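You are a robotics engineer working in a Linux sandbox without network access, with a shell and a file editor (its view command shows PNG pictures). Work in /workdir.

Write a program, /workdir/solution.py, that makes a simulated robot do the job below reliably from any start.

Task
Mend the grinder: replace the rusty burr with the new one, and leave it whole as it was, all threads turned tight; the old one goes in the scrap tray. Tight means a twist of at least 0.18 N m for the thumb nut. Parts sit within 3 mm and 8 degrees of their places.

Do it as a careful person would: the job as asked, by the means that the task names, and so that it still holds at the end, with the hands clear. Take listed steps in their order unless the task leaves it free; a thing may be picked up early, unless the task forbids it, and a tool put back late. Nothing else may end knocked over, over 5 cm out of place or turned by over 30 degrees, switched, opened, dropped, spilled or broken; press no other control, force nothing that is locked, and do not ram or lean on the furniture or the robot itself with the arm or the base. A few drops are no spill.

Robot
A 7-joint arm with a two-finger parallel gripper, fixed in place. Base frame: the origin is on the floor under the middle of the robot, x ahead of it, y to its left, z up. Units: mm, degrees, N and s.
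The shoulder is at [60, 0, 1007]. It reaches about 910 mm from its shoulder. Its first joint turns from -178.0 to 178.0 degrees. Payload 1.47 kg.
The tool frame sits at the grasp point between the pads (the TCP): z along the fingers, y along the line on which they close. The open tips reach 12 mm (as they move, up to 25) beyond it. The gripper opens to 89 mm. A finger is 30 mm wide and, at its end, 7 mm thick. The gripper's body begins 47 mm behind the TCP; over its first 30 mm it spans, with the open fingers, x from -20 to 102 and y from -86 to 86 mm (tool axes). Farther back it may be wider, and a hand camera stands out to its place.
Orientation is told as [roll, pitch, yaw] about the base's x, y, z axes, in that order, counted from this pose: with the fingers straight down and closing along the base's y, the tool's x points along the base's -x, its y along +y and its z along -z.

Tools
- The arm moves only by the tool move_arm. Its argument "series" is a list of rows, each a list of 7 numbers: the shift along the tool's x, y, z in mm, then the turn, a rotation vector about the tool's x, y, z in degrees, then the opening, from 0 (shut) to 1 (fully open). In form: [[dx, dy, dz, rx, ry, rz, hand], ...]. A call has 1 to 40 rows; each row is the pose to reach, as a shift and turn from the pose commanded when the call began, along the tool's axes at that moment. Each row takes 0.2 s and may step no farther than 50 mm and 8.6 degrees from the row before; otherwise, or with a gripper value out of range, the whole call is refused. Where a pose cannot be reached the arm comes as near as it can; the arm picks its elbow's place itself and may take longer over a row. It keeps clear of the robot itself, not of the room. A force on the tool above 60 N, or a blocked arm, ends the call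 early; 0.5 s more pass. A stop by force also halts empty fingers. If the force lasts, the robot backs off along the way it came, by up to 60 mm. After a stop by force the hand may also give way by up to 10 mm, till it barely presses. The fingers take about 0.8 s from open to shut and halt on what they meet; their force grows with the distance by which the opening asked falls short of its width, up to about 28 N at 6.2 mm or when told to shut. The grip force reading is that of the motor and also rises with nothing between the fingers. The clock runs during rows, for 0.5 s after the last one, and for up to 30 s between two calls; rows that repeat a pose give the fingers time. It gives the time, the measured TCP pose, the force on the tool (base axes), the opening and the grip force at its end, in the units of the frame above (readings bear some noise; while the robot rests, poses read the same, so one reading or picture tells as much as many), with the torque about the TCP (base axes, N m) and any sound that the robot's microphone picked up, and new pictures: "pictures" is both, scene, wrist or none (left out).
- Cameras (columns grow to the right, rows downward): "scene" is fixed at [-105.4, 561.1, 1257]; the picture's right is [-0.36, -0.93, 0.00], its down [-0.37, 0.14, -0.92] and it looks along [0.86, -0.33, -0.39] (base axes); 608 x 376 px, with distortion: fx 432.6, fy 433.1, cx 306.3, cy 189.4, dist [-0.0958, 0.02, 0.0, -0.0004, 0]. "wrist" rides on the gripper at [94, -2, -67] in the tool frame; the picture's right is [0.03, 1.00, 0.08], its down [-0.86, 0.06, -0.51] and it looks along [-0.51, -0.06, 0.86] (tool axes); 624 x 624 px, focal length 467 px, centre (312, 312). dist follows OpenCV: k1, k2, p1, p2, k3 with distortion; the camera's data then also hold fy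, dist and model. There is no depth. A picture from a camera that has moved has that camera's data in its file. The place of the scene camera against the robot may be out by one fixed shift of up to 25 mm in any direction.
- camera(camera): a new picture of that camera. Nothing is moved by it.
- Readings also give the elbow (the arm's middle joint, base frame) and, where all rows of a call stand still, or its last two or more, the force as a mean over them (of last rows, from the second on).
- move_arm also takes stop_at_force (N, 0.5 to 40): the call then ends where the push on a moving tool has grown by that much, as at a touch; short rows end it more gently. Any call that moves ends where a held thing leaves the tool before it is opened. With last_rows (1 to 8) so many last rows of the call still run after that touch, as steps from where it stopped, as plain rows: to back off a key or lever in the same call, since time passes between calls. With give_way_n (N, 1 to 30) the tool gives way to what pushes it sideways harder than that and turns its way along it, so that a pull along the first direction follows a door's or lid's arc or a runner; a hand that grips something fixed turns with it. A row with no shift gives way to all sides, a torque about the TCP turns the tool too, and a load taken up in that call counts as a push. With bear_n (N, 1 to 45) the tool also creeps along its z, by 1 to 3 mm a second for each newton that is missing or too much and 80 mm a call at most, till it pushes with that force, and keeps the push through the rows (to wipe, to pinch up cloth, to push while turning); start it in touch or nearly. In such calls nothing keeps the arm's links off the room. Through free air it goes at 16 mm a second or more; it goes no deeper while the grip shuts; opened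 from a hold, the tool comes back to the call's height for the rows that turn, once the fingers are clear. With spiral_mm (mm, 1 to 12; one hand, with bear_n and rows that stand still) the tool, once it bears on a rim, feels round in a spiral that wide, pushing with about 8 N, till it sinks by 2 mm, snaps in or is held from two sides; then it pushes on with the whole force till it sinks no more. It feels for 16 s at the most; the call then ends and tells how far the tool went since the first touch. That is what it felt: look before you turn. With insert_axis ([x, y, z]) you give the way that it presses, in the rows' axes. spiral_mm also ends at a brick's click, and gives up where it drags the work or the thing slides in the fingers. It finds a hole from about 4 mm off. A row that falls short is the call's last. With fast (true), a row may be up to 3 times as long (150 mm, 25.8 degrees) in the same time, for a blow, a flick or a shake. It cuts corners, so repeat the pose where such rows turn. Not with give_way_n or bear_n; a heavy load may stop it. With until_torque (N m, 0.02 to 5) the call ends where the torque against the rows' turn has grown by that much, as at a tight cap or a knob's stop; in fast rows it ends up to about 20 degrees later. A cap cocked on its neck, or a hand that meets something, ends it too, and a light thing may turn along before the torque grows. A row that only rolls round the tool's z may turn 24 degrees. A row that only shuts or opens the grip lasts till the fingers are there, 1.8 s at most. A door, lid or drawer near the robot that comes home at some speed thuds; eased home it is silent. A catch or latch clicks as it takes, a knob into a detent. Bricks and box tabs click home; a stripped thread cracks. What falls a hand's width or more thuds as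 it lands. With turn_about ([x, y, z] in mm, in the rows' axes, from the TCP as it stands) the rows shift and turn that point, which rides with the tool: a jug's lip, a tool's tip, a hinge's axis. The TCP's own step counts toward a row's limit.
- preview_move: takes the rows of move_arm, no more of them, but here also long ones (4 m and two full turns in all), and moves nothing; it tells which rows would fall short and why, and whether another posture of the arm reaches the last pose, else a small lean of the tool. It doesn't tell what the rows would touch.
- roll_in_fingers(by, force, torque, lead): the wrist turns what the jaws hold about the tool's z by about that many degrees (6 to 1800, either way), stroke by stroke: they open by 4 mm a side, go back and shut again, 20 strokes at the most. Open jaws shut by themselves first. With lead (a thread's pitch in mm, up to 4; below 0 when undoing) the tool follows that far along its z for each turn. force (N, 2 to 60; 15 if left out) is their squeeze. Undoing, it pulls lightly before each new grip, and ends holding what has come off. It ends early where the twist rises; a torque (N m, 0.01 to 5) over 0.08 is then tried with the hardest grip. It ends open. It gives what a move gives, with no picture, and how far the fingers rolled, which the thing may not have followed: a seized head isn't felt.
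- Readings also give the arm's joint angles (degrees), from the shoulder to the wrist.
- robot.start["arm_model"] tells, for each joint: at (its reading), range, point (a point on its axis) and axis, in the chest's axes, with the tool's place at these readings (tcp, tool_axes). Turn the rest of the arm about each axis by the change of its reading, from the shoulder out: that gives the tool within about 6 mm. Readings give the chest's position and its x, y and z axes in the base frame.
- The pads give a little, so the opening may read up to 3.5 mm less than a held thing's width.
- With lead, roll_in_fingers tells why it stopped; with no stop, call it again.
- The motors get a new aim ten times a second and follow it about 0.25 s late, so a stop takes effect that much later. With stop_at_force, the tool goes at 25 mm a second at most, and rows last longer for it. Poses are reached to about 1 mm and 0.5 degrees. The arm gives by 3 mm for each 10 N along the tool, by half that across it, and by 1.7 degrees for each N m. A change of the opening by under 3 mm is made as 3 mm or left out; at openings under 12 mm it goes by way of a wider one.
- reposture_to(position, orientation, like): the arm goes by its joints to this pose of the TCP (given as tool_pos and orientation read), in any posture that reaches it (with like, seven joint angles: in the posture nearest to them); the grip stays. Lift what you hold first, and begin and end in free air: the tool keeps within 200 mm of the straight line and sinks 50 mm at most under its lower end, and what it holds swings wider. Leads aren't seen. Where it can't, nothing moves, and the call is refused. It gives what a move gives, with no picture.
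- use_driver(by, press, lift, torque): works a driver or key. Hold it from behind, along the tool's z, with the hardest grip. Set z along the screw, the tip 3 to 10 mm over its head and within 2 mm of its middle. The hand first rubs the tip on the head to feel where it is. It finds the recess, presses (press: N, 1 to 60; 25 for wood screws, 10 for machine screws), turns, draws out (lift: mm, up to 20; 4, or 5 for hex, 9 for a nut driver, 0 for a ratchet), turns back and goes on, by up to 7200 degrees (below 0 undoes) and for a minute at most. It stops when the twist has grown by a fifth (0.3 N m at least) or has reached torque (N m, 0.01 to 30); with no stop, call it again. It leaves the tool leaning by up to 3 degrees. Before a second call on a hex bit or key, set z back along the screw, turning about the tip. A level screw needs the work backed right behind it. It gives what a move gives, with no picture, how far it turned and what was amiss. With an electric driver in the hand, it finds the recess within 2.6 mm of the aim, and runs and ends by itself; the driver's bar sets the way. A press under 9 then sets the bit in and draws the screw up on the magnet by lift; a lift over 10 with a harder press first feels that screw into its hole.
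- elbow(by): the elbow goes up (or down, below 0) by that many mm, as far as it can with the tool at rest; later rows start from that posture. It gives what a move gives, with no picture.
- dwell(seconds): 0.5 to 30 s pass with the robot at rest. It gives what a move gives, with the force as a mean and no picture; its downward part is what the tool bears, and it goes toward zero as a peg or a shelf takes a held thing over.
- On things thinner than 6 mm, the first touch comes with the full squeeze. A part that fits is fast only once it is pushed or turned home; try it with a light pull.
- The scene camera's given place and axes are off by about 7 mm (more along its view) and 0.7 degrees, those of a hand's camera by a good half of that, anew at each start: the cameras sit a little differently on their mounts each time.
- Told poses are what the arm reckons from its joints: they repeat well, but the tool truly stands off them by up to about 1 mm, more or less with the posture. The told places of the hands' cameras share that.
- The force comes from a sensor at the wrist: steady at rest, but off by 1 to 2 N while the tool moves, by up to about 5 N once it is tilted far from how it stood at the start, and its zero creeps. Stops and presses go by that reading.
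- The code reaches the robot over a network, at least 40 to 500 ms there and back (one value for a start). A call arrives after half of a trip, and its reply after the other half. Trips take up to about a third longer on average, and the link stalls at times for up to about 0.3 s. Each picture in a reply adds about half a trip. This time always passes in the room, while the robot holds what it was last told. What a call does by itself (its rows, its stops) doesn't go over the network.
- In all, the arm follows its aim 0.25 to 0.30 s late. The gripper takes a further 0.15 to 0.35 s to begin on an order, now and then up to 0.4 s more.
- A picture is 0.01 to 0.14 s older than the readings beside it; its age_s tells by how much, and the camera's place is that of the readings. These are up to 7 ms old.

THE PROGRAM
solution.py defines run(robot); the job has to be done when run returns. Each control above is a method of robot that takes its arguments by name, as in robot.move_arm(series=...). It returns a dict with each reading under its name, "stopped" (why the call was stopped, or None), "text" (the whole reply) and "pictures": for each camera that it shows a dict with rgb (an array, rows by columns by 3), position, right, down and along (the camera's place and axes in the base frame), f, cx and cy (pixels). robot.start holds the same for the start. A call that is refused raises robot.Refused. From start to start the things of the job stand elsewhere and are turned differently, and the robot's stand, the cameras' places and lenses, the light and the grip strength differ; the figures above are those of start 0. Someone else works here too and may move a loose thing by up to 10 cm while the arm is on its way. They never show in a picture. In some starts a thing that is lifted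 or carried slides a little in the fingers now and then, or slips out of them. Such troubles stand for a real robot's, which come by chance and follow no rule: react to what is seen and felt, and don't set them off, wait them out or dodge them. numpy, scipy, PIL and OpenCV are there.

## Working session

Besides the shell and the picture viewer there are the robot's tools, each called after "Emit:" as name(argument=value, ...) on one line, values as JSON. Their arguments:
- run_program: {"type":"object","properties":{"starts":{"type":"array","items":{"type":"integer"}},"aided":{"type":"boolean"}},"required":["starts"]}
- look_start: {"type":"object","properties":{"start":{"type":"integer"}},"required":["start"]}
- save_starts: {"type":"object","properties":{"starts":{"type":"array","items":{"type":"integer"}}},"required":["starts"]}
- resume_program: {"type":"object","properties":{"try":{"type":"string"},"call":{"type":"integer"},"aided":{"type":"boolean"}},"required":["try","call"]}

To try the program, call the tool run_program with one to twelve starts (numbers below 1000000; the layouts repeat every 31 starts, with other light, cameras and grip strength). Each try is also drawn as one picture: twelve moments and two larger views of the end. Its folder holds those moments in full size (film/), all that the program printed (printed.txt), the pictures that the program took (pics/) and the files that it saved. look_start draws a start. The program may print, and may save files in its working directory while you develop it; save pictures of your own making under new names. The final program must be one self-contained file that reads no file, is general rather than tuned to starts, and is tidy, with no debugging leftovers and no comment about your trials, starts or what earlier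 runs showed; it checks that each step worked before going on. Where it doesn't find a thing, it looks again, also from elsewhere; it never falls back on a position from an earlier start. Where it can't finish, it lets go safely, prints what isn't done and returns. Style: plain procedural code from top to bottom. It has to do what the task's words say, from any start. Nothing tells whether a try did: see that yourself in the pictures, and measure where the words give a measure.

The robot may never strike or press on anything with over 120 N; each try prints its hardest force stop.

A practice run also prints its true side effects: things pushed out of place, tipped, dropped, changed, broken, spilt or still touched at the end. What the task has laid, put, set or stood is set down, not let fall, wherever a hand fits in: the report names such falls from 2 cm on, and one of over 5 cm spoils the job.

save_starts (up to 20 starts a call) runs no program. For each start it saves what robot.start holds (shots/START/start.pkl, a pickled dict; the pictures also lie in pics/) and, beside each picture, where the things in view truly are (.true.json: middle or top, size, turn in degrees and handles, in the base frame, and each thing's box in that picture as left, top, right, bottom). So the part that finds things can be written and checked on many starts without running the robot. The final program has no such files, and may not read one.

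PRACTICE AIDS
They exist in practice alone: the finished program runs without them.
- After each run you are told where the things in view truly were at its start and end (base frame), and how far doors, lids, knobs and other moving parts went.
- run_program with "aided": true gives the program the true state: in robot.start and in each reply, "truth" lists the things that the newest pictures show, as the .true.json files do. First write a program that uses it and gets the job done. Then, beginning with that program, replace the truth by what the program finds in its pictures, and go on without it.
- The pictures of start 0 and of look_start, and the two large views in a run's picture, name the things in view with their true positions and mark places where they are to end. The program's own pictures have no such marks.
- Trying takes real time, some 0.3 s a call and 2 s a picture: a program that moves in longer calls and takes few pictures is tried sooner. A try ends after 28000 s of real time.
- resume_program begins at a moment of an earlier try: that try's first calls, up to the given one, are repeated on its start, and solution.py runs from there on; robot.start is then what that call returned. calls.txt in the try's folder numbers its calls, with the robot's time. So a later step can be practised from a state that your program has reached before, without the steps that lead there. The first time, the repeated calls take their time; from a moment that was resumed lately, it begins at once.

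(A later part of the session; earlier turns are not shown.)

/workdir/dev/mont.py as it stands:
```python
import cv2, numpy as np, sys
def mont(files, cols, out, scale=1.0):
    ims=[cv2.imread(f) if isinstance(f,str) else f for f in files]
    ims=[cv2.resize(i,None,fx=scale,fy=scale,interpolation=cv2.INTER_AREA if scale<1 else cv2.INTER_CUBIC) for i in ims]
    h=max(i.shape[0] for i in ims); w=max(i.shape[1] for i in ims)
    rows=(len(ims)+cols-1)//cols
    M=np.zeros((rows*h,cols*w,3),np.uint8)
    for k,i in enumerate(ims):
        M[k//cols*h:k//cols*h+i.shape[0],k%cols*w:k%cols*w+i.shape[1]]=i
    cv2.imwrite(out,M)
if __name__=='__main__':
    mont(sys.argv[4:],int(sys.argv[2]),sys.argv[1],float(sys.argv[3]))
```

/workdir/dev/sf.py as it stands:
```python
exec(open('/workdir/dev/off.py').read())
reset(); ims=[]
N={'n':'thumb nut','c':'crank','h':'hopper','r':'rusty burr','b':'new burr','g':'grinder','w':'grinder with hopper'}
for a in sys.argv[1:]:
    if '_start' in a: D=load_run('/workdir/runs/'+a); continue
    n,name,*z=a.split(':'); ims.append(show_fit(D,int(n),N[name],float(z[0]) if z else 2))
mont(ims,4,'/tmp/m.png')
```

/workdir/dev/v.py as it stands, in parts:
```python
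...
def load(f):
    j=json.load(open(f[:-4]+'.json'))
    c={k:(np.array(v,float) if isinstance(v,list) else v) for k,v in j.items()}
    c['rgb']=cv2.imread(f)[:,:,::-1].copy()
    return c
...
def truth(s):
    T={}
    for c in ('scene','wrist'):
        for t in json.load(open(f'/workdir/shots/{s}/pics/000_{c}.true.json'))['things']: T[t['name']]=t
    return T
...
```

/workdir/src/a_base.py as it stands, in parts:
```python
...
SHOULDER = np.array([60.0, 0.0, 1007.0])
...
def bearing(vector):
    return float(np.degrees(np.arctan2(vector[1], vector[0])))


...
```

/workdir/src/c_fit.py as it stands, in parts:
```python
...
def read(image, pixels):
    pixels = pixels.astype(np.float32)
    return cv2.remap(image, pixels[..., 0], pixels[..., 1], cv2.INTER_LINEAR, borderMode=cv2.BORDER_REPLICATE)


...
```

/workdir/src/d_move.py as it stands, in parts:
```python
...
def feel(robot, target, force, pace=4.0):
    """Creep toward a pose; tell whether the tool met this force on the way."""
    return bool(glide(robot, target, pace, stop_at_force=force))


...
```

Emit:
run_program(starts=[4,11,13,0], aided=true)

```text
start 4: the program ran to its end; ended at 133 s after 79 calls; force stops 0; side effects: none; picture: runs/015_start4/film.png
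truly, at the start (base frame, mm): coffee grinder middle [472.0, 374.0, 822.0], turned -52.0 degrees; new burr middle [491.0, 573.0, 751.0], turned -122.0 degrees; hopper middle [475.0, 377.0, 849.0], turned -52.0 degrees; crank middle [503.0, 342.0, 900.0], turned -52.0 degrees; thumb nut middle [475.0, 377.0, 904.0], turned 29.0 degrees; rusty burr middle [475.0, 377.0, 829.0], turned -52.0 degrees; mill scrap top [722.0, 105.0, 742.0], turned -47.0 degrees
truly, at the end (base frame, mm): coffee grinder middle [472.0, 374.0, 822.0], turned -52.0 degrees; new burr middle [491.0, 573.0, 751.0], turned -122.0 degrees; hopper middle [475.0, 377.0, 849.0], turned -52.0 degrees; crank middle [503.0, 342.0, 900.0], turned -52.0 degrees; thumb nut middle [475.0, 377.0, 904.0], turned 29.0 degrees; mill scrap top [722.0, 105.0, 742.0], turned -47.0 degrees
Trying again: the arm fell short of a pose.
Trying again: the arm fell short of a pose.
Trying again: the arm fell short of a pose.
Trying again: the arm fell short of a pose.
Trying again: the arm fell short of a pose.
Trying again: the arm fell short of a pose.
Trying again: the arm fell short of a pose.
Giving up: the thumb nut could not be brought to the bench.

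start 11: the program ran to its end; ended at 509 s after 274 calls; force stops 0; side effects: none; picture: runs/015_start11/film.png
truly, at the start (base frame, mm): coffee grinder middle [427.0, 342.0, 818.0], turned -49.0 degrees; new burr middle [309.0, 497.0, 748.0], turned -46.0 degrees; hopper middle [430.0, 344.0, 845.0], turned -49.0 degrees; crank middle [458.0, 312.0, 897.0], turned -49.0 degrees; thumb nut middle [430.0, 344.0, 898.0], turned -49.0 degrees; rusty burr middle [430.0, 344.0, 825.0], turned -49.0 degrees; mill scrap top [661.0, 98.0, 739.0], turned -36.0 degrees
truly, at the end (base frame, mm): coffee grinder middle [427.0, 342.0, 818.0], turned -49.0 degrees; new burr middle [309.0, 497.0, 748.0], turned -46.0 degrees; hopper middle [200.0, 572.0, 767.0], turned -17.0 degrees; crank middle [425.0, 542.0, 756.0], turned 56.0 degrees; thumb nut middle [610.0, 325.0, 747.0], turned 96.0 degrees; rusty burr middle [430.0, 345.0, 825.0], turned -49.0 degrees; mill scrap top [661.0, 98.0, 739.0], turned -36.0 degrees
Trying again: the arm fell short of a pose.
Trying again: the arm fell short of a pose.
Trying again: the arm fell short of a pose.
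Trying again: the arm fell short of a pose.
Trying again: the arm fell short of a pose.
Trying again: the arm fell short of a pose.
Trying again: the arm fell short of a pose.
Giving up: the rusty burr could not be brought to the tray.

start 13: the program ran to its end; ended at 381 s after 201 calls; force stops 0; side effects: none; picture: runs/015_start13/film.png
truly, at the start (base frame, mm): coffee grinder middle [454.0, 574.0, 824.0], turned -61.0 degrees; new burr middle [179.0, 610.0, 752.0], turned -156.0 degrees; hopper middle [457.0, 576.0, 851.0], turned -61.0 degrees; crank middle [479.0, 536.0, 902.0], turned -61.0 degrees; thumb nut middle [457.0, 576.0, 908.0], turned -99.0 degrees; mill scrap top [626.0, 219.0, 743.0], turned -45.0 degrees; scrap tray middle [626.0, 219.0, 751.0], turned -45.0 degrees
truly, at the end (base frame, mm): coffee grinder middle [454.0, 574.0, 824.0], turned -61.0 degrees; new burr middle [179.0, 610.0, 752.0], turned -156.0 degrees; hopper middle [271.0, 532.0, 772.0], turned -49.0 degrees; crank middle [487.0, 371.0, 760.0], turned 41.0 degrees; thumb nut middle [335.0, 440.0, 751.0], turned -116.0 degrees; rusty burr middle [457.0, 576.0, 832.0], turned -61.0 degrees; mill scrap top [626.0, 219.0, 743.0], turned -45.0 degrees
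Trying again: the fingers met something above the rusty burr.
^^^^^^
  File "solution.py", line 648, in lookouts
    yield from sweep(robot)
  File "solution.py", line 511, in sweep
    move(robot, tool)
    ~~~~^^^^^^^^^^^^^
  File "solution.py", line 431, in move
    stopped = glide(robot, target, 32 if state["held"] else 45)
  File "solution.py", line 403, in glide
    stopped = send(robot, path[:count], **options)["stopped"]
              ~~~~^^^^^^^^^^^^^^^^^^^^^^^^^^^^^^^^
  File "solution.py", line 373, in send
    return note(robot.move_arm(series=rows, **options))
                ~~~~~~~~~~~~~~^^^^^^^^^^^^^^^^^^^^^^^^
  File "solution.py", line 1083, in g
    try: r=f(**k)
           ~^^^^^
           ~~~~~~~~~~~~^^
Refused: row 18 steps farther than a row can; nothing moved

start 0: the program ran to its end; ended at 574 s after 305 calls; force stops 0; side effects: none; picture: runs/015_start0/film.png
truly, at the start (base frame, mm): coffee grinder middle [596.0, 432.0, 829.0], turned -73.0 degrees; new burr middle [522.0, 546.0, 756.0], turned -162.0 degrees; hopper middle [600.0, 433.0, 857.0], turned -73.0 degrees; crank middle [613.0, 390.0, 911.0], turned -73.0 degrees; thumb nut middle [600.0, 433.0, 913.0], turned -73.0 degrees; rusty burr middle [600.0, 433.0, 837.0], turned -73.0 degrees; mill scrap top [772.0, 114.0, 746.0], turned -56.0 degrees
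truly, at the end (base frame, mm): coffee grinder middle [596.0, 431.0, 829.0], turned -73.0 degrees; new burr middle [522.0, 546.0, 756.0], turned -162.0 degrees; hopper middle [630.0, 235.0, 776.0], turned -89.0 degrees; crank middle [351.0, 577.0, 764.0], turned 63.0 degrees; thumb nut middle [420.0, 469.0, 755.0], turned 151.0 degrees; rusty burr middle [600.0, 433.0, 837.0], turned -73.0 degrees; mill scrap top [772.0, 114.0, 746.0], turned -56.0 degrees
Trying again: the fingers met something above the rusty burr.
Trying again: the arm fell short of a pose.
Trying again: the arm fell short of a pose.
Trying again: the arm fell short of a pose.
Trying again: the arm fell short of a pose.
Trying again: the arm fell short of a pose.
Trying again: the arm fell short of a pose.
Giving up: the rusty burr could not be brought to the tray.
```

```bash
cd /workdir && c(){ sed 's/move_arm //; s/{}//; s/stop_at_force/sf/; s/, /,/g' | cut -c1-150; }; sed -n 1,24p runs/015_start4/moves.txt | grep -v pictures| c; echo; grep -A14 "transfer rusty" runs/015_start11/log.txt | cut -c1-140; echo; grep -A22 "transfer rusty" runs/015_start13/log.txt | cut -c1-140; sed -n 28,50p runs/015_start13/moves.txt | c
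```

```text
  1     3 reposture_to 0 {'position': [498.3476890115219,263.7305214180618,1187.3142984663587],'orientation': [2.5703111734269206,33.314356957578134,-
  3     6 reposture_to 0 {'position': [571.4854950832097,9.223486795596568,1187.3142984663587],'orientation': [2.5703111734269206,33.314356957578106,-
  5    11 reposture_to 0 {'position': [307.754973665148,447.57117580711844,1187.3142984663587],'orientation': [2.5703111734269206,33.314356957578106,-
  7    16 7  [450.2,349.0,1081.4] [2.6,33.5,-134.1] F [0.0,0.2,-0.3] T [0.0,-0.04,-0.01] w 88.8 J [51,-15,-9,127,-5,34,0] 
  9    18 3  [451.7,344.3,1004.6] [2.1,33.2,-135.2] F [-0.3,0.0,-0.2] T [0.02,-0.07,-0.02] w 88.8 J [50,-11,-9,136,-4,21,0] 
 11    22 6  [473.6,375.1,1000.6] [0.2,0.1,-137.9] F [-0.1,0.2,-0.2] T [-0.04,0.01,0.0] w 88.8 J [50,16,-8,91,2,73,-1] 
 13    28 19  [475.3,377.0,982.2] [0.1,0.0,-27.5] F [0.0,0.1,-0.2] T [-0.02,0.01,0.0] w 88.8 J [40,17,2,93,-1,70,-110] 
 15    35 25  [476.0,376.7,979.0] [-0.1,-0.2,177.0] F [0.0,0.0,-0.5] T [0.0,0.01,0.01] w 88.8 J [55,18,-15,93,5,70,42] 
 16    38 11  [476.0,375.7,977.8] [-0.1,0.1,112.4] F [0.2,0.1,-0.5] T [-0.01,0.04,0.0] w 88.8 J [63,18,-25,93,8,70,104] 
 18    45 19  [476.1,375.3,965.6] [0.0,-0.2,-137.8] F [0.1,-0.3,-0.3] T [0.05,0.02,0.01] w 88.8 J [50,18,-9,95,3,68,-2] 
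 20    48 6  [450.6,343.4,1067.4] [2.1,33.5,-135.3] F [0.0,-0.3,-0.4] T [0.06,-0.04,0.02] w 88.8 J [53,-15,-11,129,-6,32,2] 
 22    51 4  [371.6,435.4,1067.3] [2.4,33.4,-122.3] F [0.2,0.0,-0.4] T [0.03,-0.01,0.02] w 88.8 J [60,-12,-5,126,-3,32,0] 
 24    54 6  [355.9,256.2,1066.5] [2.2,34.0,-135.1] F [0.2,0.0,-0.4] T [0.04,-0.03,0.02] w 88.8 J [50,-43,-8,150,-10,39,4] 

169   329  > transfer rusty burr tray
174   339    track tray True q0.52 (661.6 97.5 735.2 y144.1 t0.0) TRUE [661.0, 98.0] z735.0 y-36.0 t0
176   343    track grinder True q0.91 (430.4 344.5 735.2 y41.0 t0.0) TRUE [427.0, 342.0] z735.0 y-49.0 t0
176   343    track rusty burr False q0.38 (430.4 344.5 812.3 y0.0 t0.0) TRUE [430.0, 345.0] z813.0 y-49.0 t0
176   343    > search rusty burr
178   346      spot rusty burr False  TRUE [430.0, 345.0] z813.0 y-49.0 t0
180   349      spot rusty burr False  TRUE [430.0, 345.0] z813.0 y-49.0 t0
182   353      spot rusty burr False  TRUE [430.0, 345.0] z813.0 y-49.0 t0
184   356      spot rusty burr False  TRUE [430.0, 345.0] z813.0 y-49.0 t0
186   361      spot rusty burr True (444.3 581.5 735.2 y24.2 t0.0) TRUE [430.0, 345.0] z813.0 y-49.0 t0
188   365      spot rusty burr False  TRUE [430.0, 345.0] z813.0 y-49.0 t0
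190   369      spot rusty burr True (444.7 585.1 735.2 y-30.9 t0.0) TRUE [430.0, 345.0] z813.0 y-49.0 t0
192   373      spot rusty burr True (459.7 563.5 754.3 y-54.8 t103.1) TRUE [430.0, 345.0] z813.0 y-49.0 t0
194   376    track rusty burr False q0.19 (459.7 563.5 754.3 y-54.8 t103.1) 
194   376    > search rusty burr

134   239  > transfer rusty burr tray
136   244    track tray True q0.80 (626.6 219.4 739.5 y134.9 t0.0) TRUE [626.0, 219.0] z739.0 y-45.0 t0
138   248    track grinder True q0.92 (457.2 575.9 739.5 y28.8 t0.0) TRUE [454.0, 574.0] z739.0 y-61.0 t0
138   248    track rusty burr False q0.44 (457.2 575.9 819.0 y0.2 t0.0) TRUE [457.0, 576.0] z819.0 y-61.0 t0
138   248    > search rusty burr
140   252      spot rusty burr True (519.9 388.7 739.5 y24.5 t0.0) TRUE [457.0, 576.0] z819.0 y-61.0 t0
142   255      spot rusty burr False  TRUE [457.0, 576.0] z819.0 y-61.0 t0
144   259      spot rusty burr False  TRUE [457.0, 576.0] z819.0 y-61.0 t0
146   262      spot rusty burr True (525.3 394.3 739.5 y25.2 t0.0) TRUE [457.0, 576.0] z819.0 y-61.0 t0
148   265      spot rusty burr False  TRUE [457.0, 576.0] z819.0 y-61.0 t0
150   268      spot rusty burr True (513.5 389.8 739.5 y28.8 t0.0) TRUE [457.0, 576.0] z819.0 y-61.0 t0
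152   271      spot rusty burr False  TRUE [457.0, 576.0] z819.0 y-61.0 t0
154   274      spot rusty burr True (457.4 575.8 818.3 y2.9 t0.0) TRUE [457.0, 576.0] z819.0 y-61.0 t0
156   277      spot rusty burr True (457.1 576.0 825.9 y-13.2 t0.0) TRUE [457.0, 576.0] z819.0 y-61.0 t0
158   280    track grinder True q0.91 (457.1 576.0 739.5 y28.8 t0.0) TRUE [454.0, 574.0] z739.0 y-61.0 t0
158   280    track rusty burr True q0.47 (457.7 577.2 822.1 y-18.2 t0.0) TRUE [457.0, 576.0] z819.0 y-61.0 t0
161   286    feel True tool-target [ 0.1 -0.   1.5] F [-0.7, -0.1, 0.8]
161   286    > free_the_hand
163   288    > search rusty burr
165   291      spot rusty burr True (519.5 390.9 739.5 y21.3 t0.0) TRUE [457.0, 576.0] z819.0 y-61.0 t0
167   294      spot rusty burr False  TRUE [457.0, 576.0] z819.0 y-61.0 t0
169   298      spot rusty burr False  TRUE [457.0, 576.0] z819.0 y-61.0 t0
171   300      spot rusty burr True (524.8 394.3 739.5 y25.2 t0.0) TRUE [457.0, 576.0] z819.0 y-61.0 t0
 28    53 1 {'pictures': 'wrist'} [457.8,576.1,925.7] [0.0,-0.1,-124.6] F [-0.1,0.1,0.0] T [-0.01,0.0,0.0] w 35.3 J [59,60,-12,33,10,88,-3] 
 29    54 1  [456.1,575.9,926.2] [0.0,-0.1,-124.6] F [-0.1,0.1,0.1] T [-0.02,-0.01,0.0] w 35.3 J [59,59,-12,35,10,87,-3] 
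 30    54 1  [457.5,575.8,927.0] [0.0,-0.1,-124.6] F [-0.1,0.1,0.0] T [-0.02,-0.02,0.0] w 35.3 J [59,60,-12,33,10,88,-3] 
 31    55 1  [457.6,575.8,925.5] [0.0,-0.2,-124.6] F [-0.1,0.0,-0.1] T [0.0,-0.01,0.01] w 35.3 J [59,60,-12,34,10,88,-3] 
 32    57 2  [457.6,575.9,926.0] [-0.4,0.2,-124.6] F [-0.5,0.8,1.0] T [0.0,-0.02,0.01] w 24.3 J [59,58,-12,36,10,86,-3] 
 33    58 3  [457.5,575.8,926.0] [-0.3,0.4,-124.6] F [-0.7,0.0,6.8] T [-0.05,0.01,0.03] w 24.3 J [59,58,-12,37,10,86,-3] 
 34    59 1  [457.4,575.8,926.0] [-0.1,0.5,-119.4] F [-0.1,0.5,6.3] T [-0.11,0.04,-0.02] w 24.3 J [59,57,-11,38,9,85,-8] 
 35    60 1  [457.3,575.7,926.0] [0.0,0.7,-114.7] F [-0.6,0.4,7.2] T [-0.08,0.06,-0.01] w 23.9 J [59,56,-10,39,9,84,-13] 
 36    61 1  [457.4,575.8,926.0] [0.0,0.5,-109.5] F [-1.4,-0.2,8.3] T [-0.09,-0.02,0.01] w 23.9 J [59,57,-10,38,8,85,-18] 
 37    62 1  [457.4,575.9,926.0] [-0.1,0.3,-104.5] F [-1.6,-1.3,7.9] T [-0.01,0.07,-0.01] w 23.9 J [58,58,-9,36,8,86,-22] 
 38    62 1  [457.4,575.8,926.0] [0.0,0.6,-99.6] F [0.0,0.5,7.5] T [-0.11,0.12,-0.02] w 23.9 J [58,57,-8,38,7,85,-27] 
 39    63 1  [457.3,575.8,926.0] [0.1,0.7,-94.7] F [-0.3,0.0,7.7] T [-0.08,0.08,-0.01] w 23.9 J [58,56,-7,39,6,84,-32] 
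 40    64 3  [457.3,575.8,926.0] [0.1,0.7,-94.7] F [-1.0,-1.1,2.2] T [0.05,0.0,0.0] w 23.9 J [58,56,-7,39,6,84,-32] 
 41    66 2  [457.2,575.6,925.2] [0.2,0.2,-94.7] F [-0.2,0.2,-0.1] T [-0.02,-0.02,0.0] w 36.5 J [58,57,-7,37,6,85,-32] 
 42    68 7  [457.8,575.2,925.3] [-0.1,-0.1,103.3] F [0.1,0.5,0.0] T [-0.08,0.02,0.0] w 36.5 J [63,60,-25,35,21,88,126] 
 43    69 1 {'pictures': 'wrist'} [457.4,575.8,925.6] [0.0,-0.1,103.6] F [0.0,-0.1,-0.2] T [0.01,0.0,0.0] w 36.5 J [63,60,-25,35,21,88,126] 
 44    70 2  [457.3,575.8,925.6] [0.0,-0.1,103.6] F [-0.1,0.0,-0.1] T [-0.01,0.01,0.0] w 25.5 J [63,60,-25,35,21,88,126] 
 45    73 11  [457.0,575.8,926.0] [0.1,-0.1,7.6] F [0.4,0.5,1.4] T [-0.05,0.03,-0.01] w 25.5 J [53,58,8,36,-7,86,-130] 
 46    75 9 {'sf': 4} [457.0,575.8,926.0] [0.0,0.0,7.5] F [-0.3,-0.5,-0.1] T [-0.01,0.01,0.02] w 25.5 J [53,58,8,35,-7,86,-130] stopped in row 7: the 
 47    77 2  [457.0,575.8,926.0] [0.0,0.0,7.5] F [0.1,0.1,-0.2] T [-0.01,0.02,0.0] w 36.1 J [53,58,8,35,-7,86,-130] 
 48    80 12  [457.0,575.6,925.7] [-0.2,0.0,103.2] F [0.1,0.1,-0.2] T [-0.02,0.01,0.01] w 36.1 J [63,59,-22,36,19,87,127] 
 49    81 1 {'pictures': 'wrist'} [457.3,575.4,925.8] [-0.2,0.0,103.5] F [0.0,0.0,0.0] T [-0.01,0.01,0.0] w 36.1 J [63,59,-22,36,19,87,126] 
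 50    82 1  [457.7,575.5,926.9] [0.3,0.0,103.5] F [0.0,-0.3,-0.3] T [0.04,0.01,0.0] w 36.1 J [62,61,-22,32,19,89,127] 
```

```bash
cd /workdir && cat > dev/c <<'E'
#!/bin/bash
sed 's/move_arm //; s/{}//; s/stop_at_force/sf/; s/, /,/g; s/{.position.*like.: \[[^]]*\]}//; s/{.pictures.: .wrist.}/pic/' | cut -c1-${1:-150}
E
chmod +x dev/c; sed -n 25,31p runs/015_start4/moves.txt | dev/c;  sed -n 195,203p runs/015_start11/moves.txt | dev/c; grep -A12 "transfer rusty" runs/015_start0/log.txt | cut -c1-140; grep stopped runs/015_start0/moves.txt | tail -1 | dev/c 250; sed -n 161p runs/015_start13/moves.txt | dev/c 250; sed -n 6,9p runs/015_start4/log.txt | cut -c1-150
python3 dev/sf.py 015_start4 19:n:3 015_start11 176:r 015_start13 138:r 158:r
```

```text
 25    55 1 pic [355.9,256.6,1066.4] [2.3,33.9,-135.0] F [0.2,0.2,-0.4] T [0.01,-0.02,0.01] w 88.8 J [50,-43,-8,150,-10,39,4] 
 26    58 6  [480.3,375.8,1017.0] [2.2,33.2,-135.0] F [0.1,0.3,-0.1] T [-0.01,-0.03,0.0] w 88.8 J [53,-3,-11,126,-2,24,-1] 
 27    59 1 pic [479.8,375.3,1016.7] [2.2,33.2,-135.0] F [-0.1,0.2,-0.2] T [0.0,-0.05,-0.01] w 88.8 J [53,-4,-11,126,-3,24,0] 
 28    61 5  [532.0,254.3,1068.0] [2.0,33.6,-148.0] F [0.0,0.3,-0.5] T [-0.01,-0.05,-0.01] w 88.8 J [44,-12,-15,126,-6,32,1] 
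 29    62 1 pic [532.2,254.3,1067.5] [2.1,33.6,-147.9] F [0.3,0.3,-0.2] T [-0.01,0.0,0.0] w 88.8 J [44,-12,-15,126,-6,32,1] 
 30    64 6  [548.2,431.2,1067.0] [2.6,33.2,-135.3] F [0.3,0.1,-0.2] T [0.02,0.0,0.02] w 88.8 J [50,11,-8,101,1,35,-3] 
 31    65 1 pic [547.8,430.8,1066.8] [2.6,33.3,-135.3] F [0.0,0.1,-0.1] T [0.01,-0.03,0.0] w 88.8 J [50,11,-8,101,1,35,-3] 
195   379 7  [438.3,534.8,1039.5] [3.6,35.3,-117.4] F [-0.1,-0.7,-0.3] T [0.08,0.0,0.01] w 88.8 J [12,16,46,105,-20,29,7] 
196   380 1 pic [438.3,534.9,1039.2] [3.6,35.4,-117.4] F [-0.2,-0.6,-0.6] T [0.08,-0.01,0.0] w 88.8 J [12,16,46,105,-20,29,7] 
197   382 4  [434.6,539.3,911.8] [3.7,35.3,-116.9] F [0.0,-1.1,0.0] T [0.1,0.04,0.04] w 88.8 J [22,26,32,112,-40,13,22] 
198   383 1 pic [434.7,539.0,912.2] [3.7,35.3,-116.9] F [-0.3,-0.8,0.1] T [0.05,0.0,0.0] w 88.8 J [22,26,32,112,-40,13,22] 
199   385 4  [432.5,542.9,808.5] [3.7,35.3,-116.8] F [-0.1,-0.9,0.0] T [0.07,0.02,0.03] w 88.8 J [40,36,10,109,-54,0,39] 
200   386 1 pic [432.4,542.2,808.0] [3.7,35.2,-116.9] F [-0.2,-0.7,0.2] T [0.05,0.0,0.0] w 88.8 J [40,36,10,109,-54,0,38] 
201   389 7  [432.4,541.7,1039.0] [3.7,35.3,-116.5] F [0.2,-0.7,-0.8] T [0.09,0.01,0.02] w 88.8 J [11,18,49,104,-23,30,8] 
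202   390 1 pic [432.1,542.1,1039.0] [3.7,35.4,-116.5] F [0.0,-0.3,0.2] T [0.0,0.05,0.0] w 88.8 J [11,18,49,104,-23,30,8] 
203   392 8  [410.7,315.3,991.1] [3.7,35.5,-129.7] F [-0.3,-0.7,-0.8] T [0.11,-0.05,0.02] w 88.8 J [8,-23,36,146,38,21,-35] 
167   327  > transfer rusty burr tray
169   330    track tray True q0.53 (772.1 113.8 743.2 y123.1 t0.0) TRUE [772.0, 114.0] z742.0 y-56.0 t0
171   335    track grinder True q0.92 (600.3 432.3 743.2 y17.5 t0.0) TRUE [596.0, 431.0] z742.0 y-73.0 t0
171   335    track rusty burr True q0.59 (600.7 433.2 822.2 y6.6 t0.0) TRUE [600.0, 433.0] z823.0 y-73.0 t0
175   342    feel True tool-target [-0.  -0.6  6.2] F [-1.0, -1.6, 0.7]
175   342    > free_the_hand
177   345    > search rusty burr
179   348      spot rusty burr False  TRUE [600.0, 433.0] z823.0 y-73.0 t0
181   351      spot rusty burr True (363.9 616.6 743.2 y24.9 t0.0) TRUE [600.0, 433.0] z823.0 y-73.0 t0
183   354      spot rusty burr False  TRUE [600.0, 433.0] z823.0 y-73.0 t0
185   359      spot rusty burr False  TRUE [600.0, 433.0] z823.0 y-73.0 t0
187   362      spot rusty burr False  TRUE [600.0, 433.0] z823.0 y-73.0 t0
189   366      spot rusty burr False  TRUE [600.0, 433.0] z823.0 y-73.0 t0
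175   342 10 {'sf': 4} [598.6,430.9,861.0] [0.5,30.1,-141.2] F [-1.0,-1.6,0.7] T [0.15,-0.06,0.05] w 45.9 J [33,33,6,102,-10,15,8] stopped in row 9: the force on the tool changed by as much as was asked; the commanded pose now lies on the row's line,
161   286 10 {'sf': 4} [456.3,575.0,856.2] [-0.2,30.1,-124.5] F [-0.7,-0.1,0.8] T [-0.03,-0.05,-0.02] w 46.0 J [51,35,5,100,-7,15,4] stopped in row 10: the force on the tool changed by as much as was asked; the commanded pose now lies on the row's li
 19    46    track grinder True q0.90 (476.2 376.1 739.2 y37.9 t0.0) TRUE [472.0, 374.0] z738.0 y-52.0 t0
 19    46    track thumb nut False q0.49 (476.2 375.9 892.4 y-3.1 t0.0) TRUE [475.0, 377.0] z892.0 y29.0 t0
 19    46    > search thumb nut
 21    49      spot thumb nut False  TRUE [475.0, 377.0] z892.0 y29.0 t0
```

View /tmp/m.png

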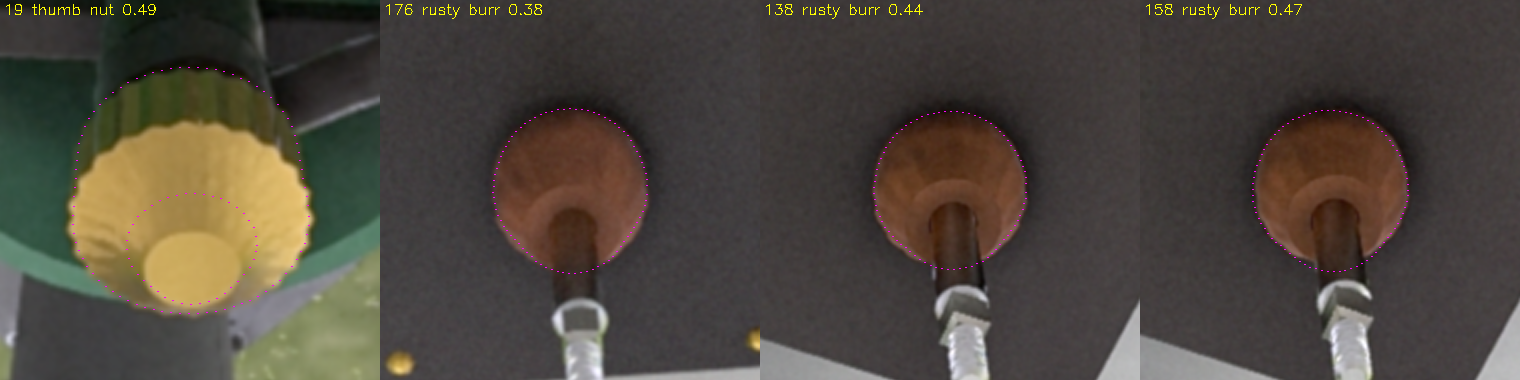

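```bash
cd /workdir && sed -n 32,52p runs/015_start4/moves.txt | grep -v pictures | dev/c | sed 's/F \[.*w [0-9.]*//';  sed -n 203,250p runs/015_start11/moves.txt | grep -v pictures | dev/c| sed 's/F \[.*w [0-9.]*//'; grep -m2 -h REFUSED runs/015_start4/log.txt runs/015_start11/log.txt; python3 - <<'E'
import pickle
print(pickle.load(open('/workdir/shots/0/start.pkl','rb'))['arm_model'])
E
```

```text
 32    68 reposture_to 0  [496.6,263.5,1195.3] [2.0,33.4,-145.5]  J [35,-17,-3,110,-2,53,-2] 
 34    71 reposture_to 0  [570.1,8.2,1195.1] [2.2,33.6,-175.4]  J [4,-17,-3,111,-2,53,-2] 
 36    75 reposture_to 0  [307.6,445.8,1194.8] [2.1,33.3,-115.6]  J [62,-17,-1,110,-1,53,-2] 
 38    80 reposture_to 0  [51.5,509.4,1194.7] [2.1,33.4,-85.6]  J [92,-17,-1,111,-1,53,-2] 
 40    86 reposture_to 0  [505.9,-246.4,1194.9] [2.0,33.5,154.4]  J [-25,-17,-4,111,-2,53,-1] 
 42    89 reposture_to 0  [322.8,-436.3,1194.7] [2.4,33.3,124.7]  J [-57,-17,-2,111,-1,53,-2] 
 44    96 reposture_to 0  [-202.7,436.8,1194.7] [2.5,33.5,-55.2]  J [118,-17,3,111,1,53,-4] 
 47    98 8  [-249.5,388.2,1195.7] [2.3,32.8,-47.9]  J [120,-19,7,112,3,54,-5] 
 48   100 6  [-249.3,388.7,1195.5] [2.3,32.8,-48.0]  J [120,-19,7,112,3,54,-5] 
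 49   100 6  [-249.3,388.7,1195.5] [2.3,32.8,-48.0]  J [120,-19,7,112,3,54,-5] 
 50   102 2  [-249.3,388.7,1195.5] [2.3,32.8,-48.0]  J [120,-19,7,112,3,54,-5] 
 51   103 1  [-249.1,388.3,1205.3] [2.3,32.8,-48.0]  J [120,-19,7,110,3,56,-5] 
 52   104 23  [-249.1,388.3,1205.2] [2.3,32.8,-48.0]  J [120,-19,7,110,3,56,-5] 
 53   105 23  [-249.1,388.3,1205.2] [2.3,32.8,-48.0]  J [120,-19,7,110,3,56,-5] 
203   392 8  [410.7,315.3,991.1] [3.7,35.5,-129.7]  J [8,-23,36,146,38,21,-35] 
205   397 10  [332.3,613.3,1037.7] [3.9,35.0,-106.0]  J [20,23,53,100,-31,33,13] 
207   400 6  [439.8,536.0,912.2] [3.4,35.2,-117.4]  J [17,28,38,111,-45,15,25] 
209   404 6  [359.1,434.5,1039.7] [3.6,35.5,-117.0]  J [-1,-21,54,131,37,29,-33] 
211   408 6  [439.2,544.9,912.3] [3.6,35.2,-117.0]  J [20,28,36,109,-44,16,25] 
213   411 6  [534.0,473.9,1040.4] [3.7,35.5,-126.8]  J [3,20,47,101,-25,31,9] 
215   415 7  [410.9,314.5,991.2] [3.6,35.5,-130.3]  J [3,-25,40,146,42,22,-38] 
217   420 11  [504.0,650.2,1038.3] [3.8,35.2,-116.6]  J [32,48,44,60,-40,48,10] 
219   423 6  [431.7,531.2,913.0] [3.9,35.4,-116.6]  J [14,28,42,112,-50,16,29] 
221   427 reposture_to 0  [514.2,239.7,1171.3] [3.6,35.4,-144.0]  J [-6,-21,28,116,18,48,-20] 
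223   432 13  [430.1,548.7,911.8] [3.8,35.3,-116.4]  J [25,27,31,110,-39,14,22] 
225   436 reposture_to 0  [573.5,-18.9,1170.7] [3.6,35.3,-173.8]  J [-33,-20,26,116,17,48,-19] 
227   441 reposture_to 0  [334.7,434.3,1171.4] [3.6,35.2,-114.1]  J [22,-21,29,116,19,48,-20] 
229   446 10  [439.5,545.2,913.0] [3.8,35.2,-116.8]  J [32,25,23,111,-28,12,14] 
231   450 reposture_to 0  [80.3,513.9,1171.1] [4.0,35.4,-83.9]  J [53,-21,29,116,18,48,-20] 
233   455 reposture_to 0  [494.3,-273.8,1171.1] [3.5,35.2,156.1]  J [-52,-19,16,116,11,47,-15] 
235   459 reposture_to 0  [299.9,-454.0,1171.9] [3.8,35.3,126.2]  J [-98,-21,29,116,19,48,-20] 
237   468 reposture_to 0  [-180.1,454.0,1171.3] [3.6,35.3,-54.2]  J [85,-21,27,116,17,48,-19] 
240   471 8  [-237.6,400.7,1171.0] [3.8,34.3,-45.3]  J [90,-24,29,117,20,50,-22] 
241   472 6  [-237.5,400.9,1171.3] [3.7,34.3,-45.3]  J [90,-24,29,117,21,50,-22] 
242   473 6  [-237.5,400.9,1171.3] [3.7,34.3,-45.3]  J [90,-24,29,117,21,50,-22] 
243   474 2  [-237.5,400.9,1171.3] [3.7,34.3,-45.3]  J [90,-24,29,117,21,50,-22] 
244   475 1  [-236.5,400.3,1181.8] [3.7,34.3,-45.3]  J [90,-24,29,116,20,52,-21] 
245   477 22  [-235.4,401.2,1181.4] [3.7,34.3,-45.3]  J [90,-24,29,116,20,52,-22] 
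246   478 22  [-235.5,401.2,1181.4] [3.7,34.3,-45.3]  J [90,-24,29,116,20,52,-22] 
247   479 22  [-235.5,401.2,1181.4] [3.7,34.3,-45.3]  J [90,-24,29,116,20,52,-22] 
248   480 2  [-235.5,401.2,1181.4] [3.7,34.3,-45.3]  J [90,-24,29,116,20,52,-22] 
249   481 1  [-235.5,401.1,1190.8] [3.7,34.3,-45.4]  J [89,-24,29,114,20,54,-21] 
250   482 22  [-235.7,400.9,1191.0] [3.7,34.3,-45.3]  J [89,-24,29,114,20,54,-21] 
251   483 22  [-235.7,400.9,1191.0] [3.7,34.3,-45.3]  J [89,-24,29,114,20,54,-21] 
 46    97      REFUSED reposture_to it found no way there; nothing moved
239   469      REFUSED reposture_to it found no way there; nothing moved
{'at': [56.53, -21.8, 0.17, 107.94, -0.01, 93.9, -123.31], 'range': [[-175.0, 175.0], [-116.0, 118.0], [-175.0, 175.0], [-3.0, 181.0], [-175.0, 175.0], [-95.0, 178.0], [-175.0, 175.0]], 'point': [[60.0, 0.0, 0.0], [60.0, 0.0, 0.0], [0.0, -90.8, 272.0], [26.7, -50.0, 291.5], [211.5, 231.2, 391.9], [211.5, 231.2, 391.9], [253.3, 294.6, 294.9]], 'axis': [[0.0, 0.0, 1.0], [-0.8341, 0.5516, 0.0], [-0.2049, -0.3098, 0.9285], [-0.8356, 0.5493, -0.0011], [0.548, 0.8338, 0.0673], [-0.8356, 0.5493, -0.0013], [0.0007, -0.0012, -1.0]], 'slides': [False, False, False, False, False, False, False], 'tcp': [253.4, 294.4, 145.1], 'tool_axes': [[-1.0, 0.0001, -0.0007], [0.0001, 1.0, -0.0012], [0.0007, -0.0012, -1.0]]}
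```

```bash
cd /workdir && python3 - <<'E'
exec(open('/workdir/dev/off.py').read())
from v import truth
for s in range(31):
    st=pickle.load(open(f'shots/{s}/start.pkl','rb')); c=st['pictures']['scene']; p=np.array(c['position'])-SHOULDER; T=truth(s)
    pol=lambda n:'%3.0f@%3.0f'%(np.hypot(*(np.array(T[n]['centre'])-SHOULDER)[:2]),bearing(np.array(T[n]['centre'])-SHOULDER)) if n in T else '-'
    print(s,'cam %3.0f@%4.0f z%4.0f aim %3.0f'%(np.hypot(*p[:2]),bearing(p),c['position'][2],bearing(p+900*np.array(c['along']))),'g',pol('thumb nut'),'b',pol('new burr'),'t',pol('scrap tray'),end=' | ' if s%2==0 else '\n')
E
```

```text
0 cam 585@ 106 z1257 aim  24 g 692@ 39 b 715@ 50 t - | 1 cam 1036@ 117 z1184 aim  59 g 534@ 26 b 575@ 47 t -
2 cam 1319@ 143 z1249 aim 108 g 664@ 43 b 657@ 68 t - | 3 cam 602@ 100 z1280 aim  17 g 687@ 27 b 639@ 42 t -
4 cam 646@ 126 z1114 aim  32 g 561@ 42 b 717@ 53 t - | 5 cam 700@ 115 z1199 aim  32 g 688@ 56 b 540@ 59 t 563@ 13
6 cam 944@ -27 z1126 aim  38 g 649@ 34 b 467@ 55 t - | 7 cam 667@ 112 z1205 aim  21 g 555@ 38 b 450@ 57 t -
8 cam 855@ -31 z1281 aim  36 g 604@ 35 b 477@ 52 t - | 9 cam 811@ 154 z1220 aim  70 g 668@ 36 b 740@ 66 t 668@ 12
10 cam 863@ -35 z1105 aim  37 g 634@ 34 b 534@ 53 t - | 11 cam 582@ 121 z1255 aim  29 g 505@ 43 b 556@ 63 t -
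12 cam 1162@ -14 z1226 aim  25 g 594@ 34 b 527@ 53 t - | 13 cam 640@ -35 z1160 aim  55 g 700@ 55 b 621@ 79 t 607@ 21
14 cam 1032@ -49 z1294 aim   5 g 619@ 45 b 526@ 65 t - | 15 cam 609@ 111 z1080 aim  21 g 616@ 41 b 488@ 40 t -
16 cam 624@ 118 z1199 aim  31 g 684@ 38 b 532@ 58 t - | 17 cam 804@ -35 z1164 aim  43 g 580@ 37 b 479@ 67 t -
18 cam 1170@ -31 z1260 aim  12 g 562@ 48 b 476@ 70 t - | 19 cam 927@  90 z1320 aim  32 g 576@ 44 b 500@ 59 t -
20 cam 463@ 115 z1281 aim  18 g 594@ 21 b 592@ 53 t - | 21 cam 861@ 140 z1246 aim  66 g 626@ 47 b 670@ 68 t -
22 cam 971@ -18 z1144 aim  44 g 599@ 59 b 468@ 43 t - | 23 cam 1023@ -26 z1248 aim  26 g 644@ 31 b 532@ 55 t -
24 cam 436@ 132 z1203 aim  35 g 622@ 52 b 651@ 67 t - | 25 cam 917@ -27 z1178 aim  37 g 604@ 36 b 580@ 66 t -
26 cam 1561@ -47 z1200 aim -24 g 668@ 57 b 528@ 36 t - | 27 cam 904@ -17 z1083 aim  51 g 570@ 72 b 582@ 39 t -
28 cam 1063@ 124 z1313 aim  71 g 587@ 28 b 588@ 54 t - | 29 cam 840@ -37 z1253 aim  31 g 675@ 33 b 597@ 50 t -
30 cam 890@ -26 z1187 aim  41 g 674@ 43 b 539@ 42 t - | 
```

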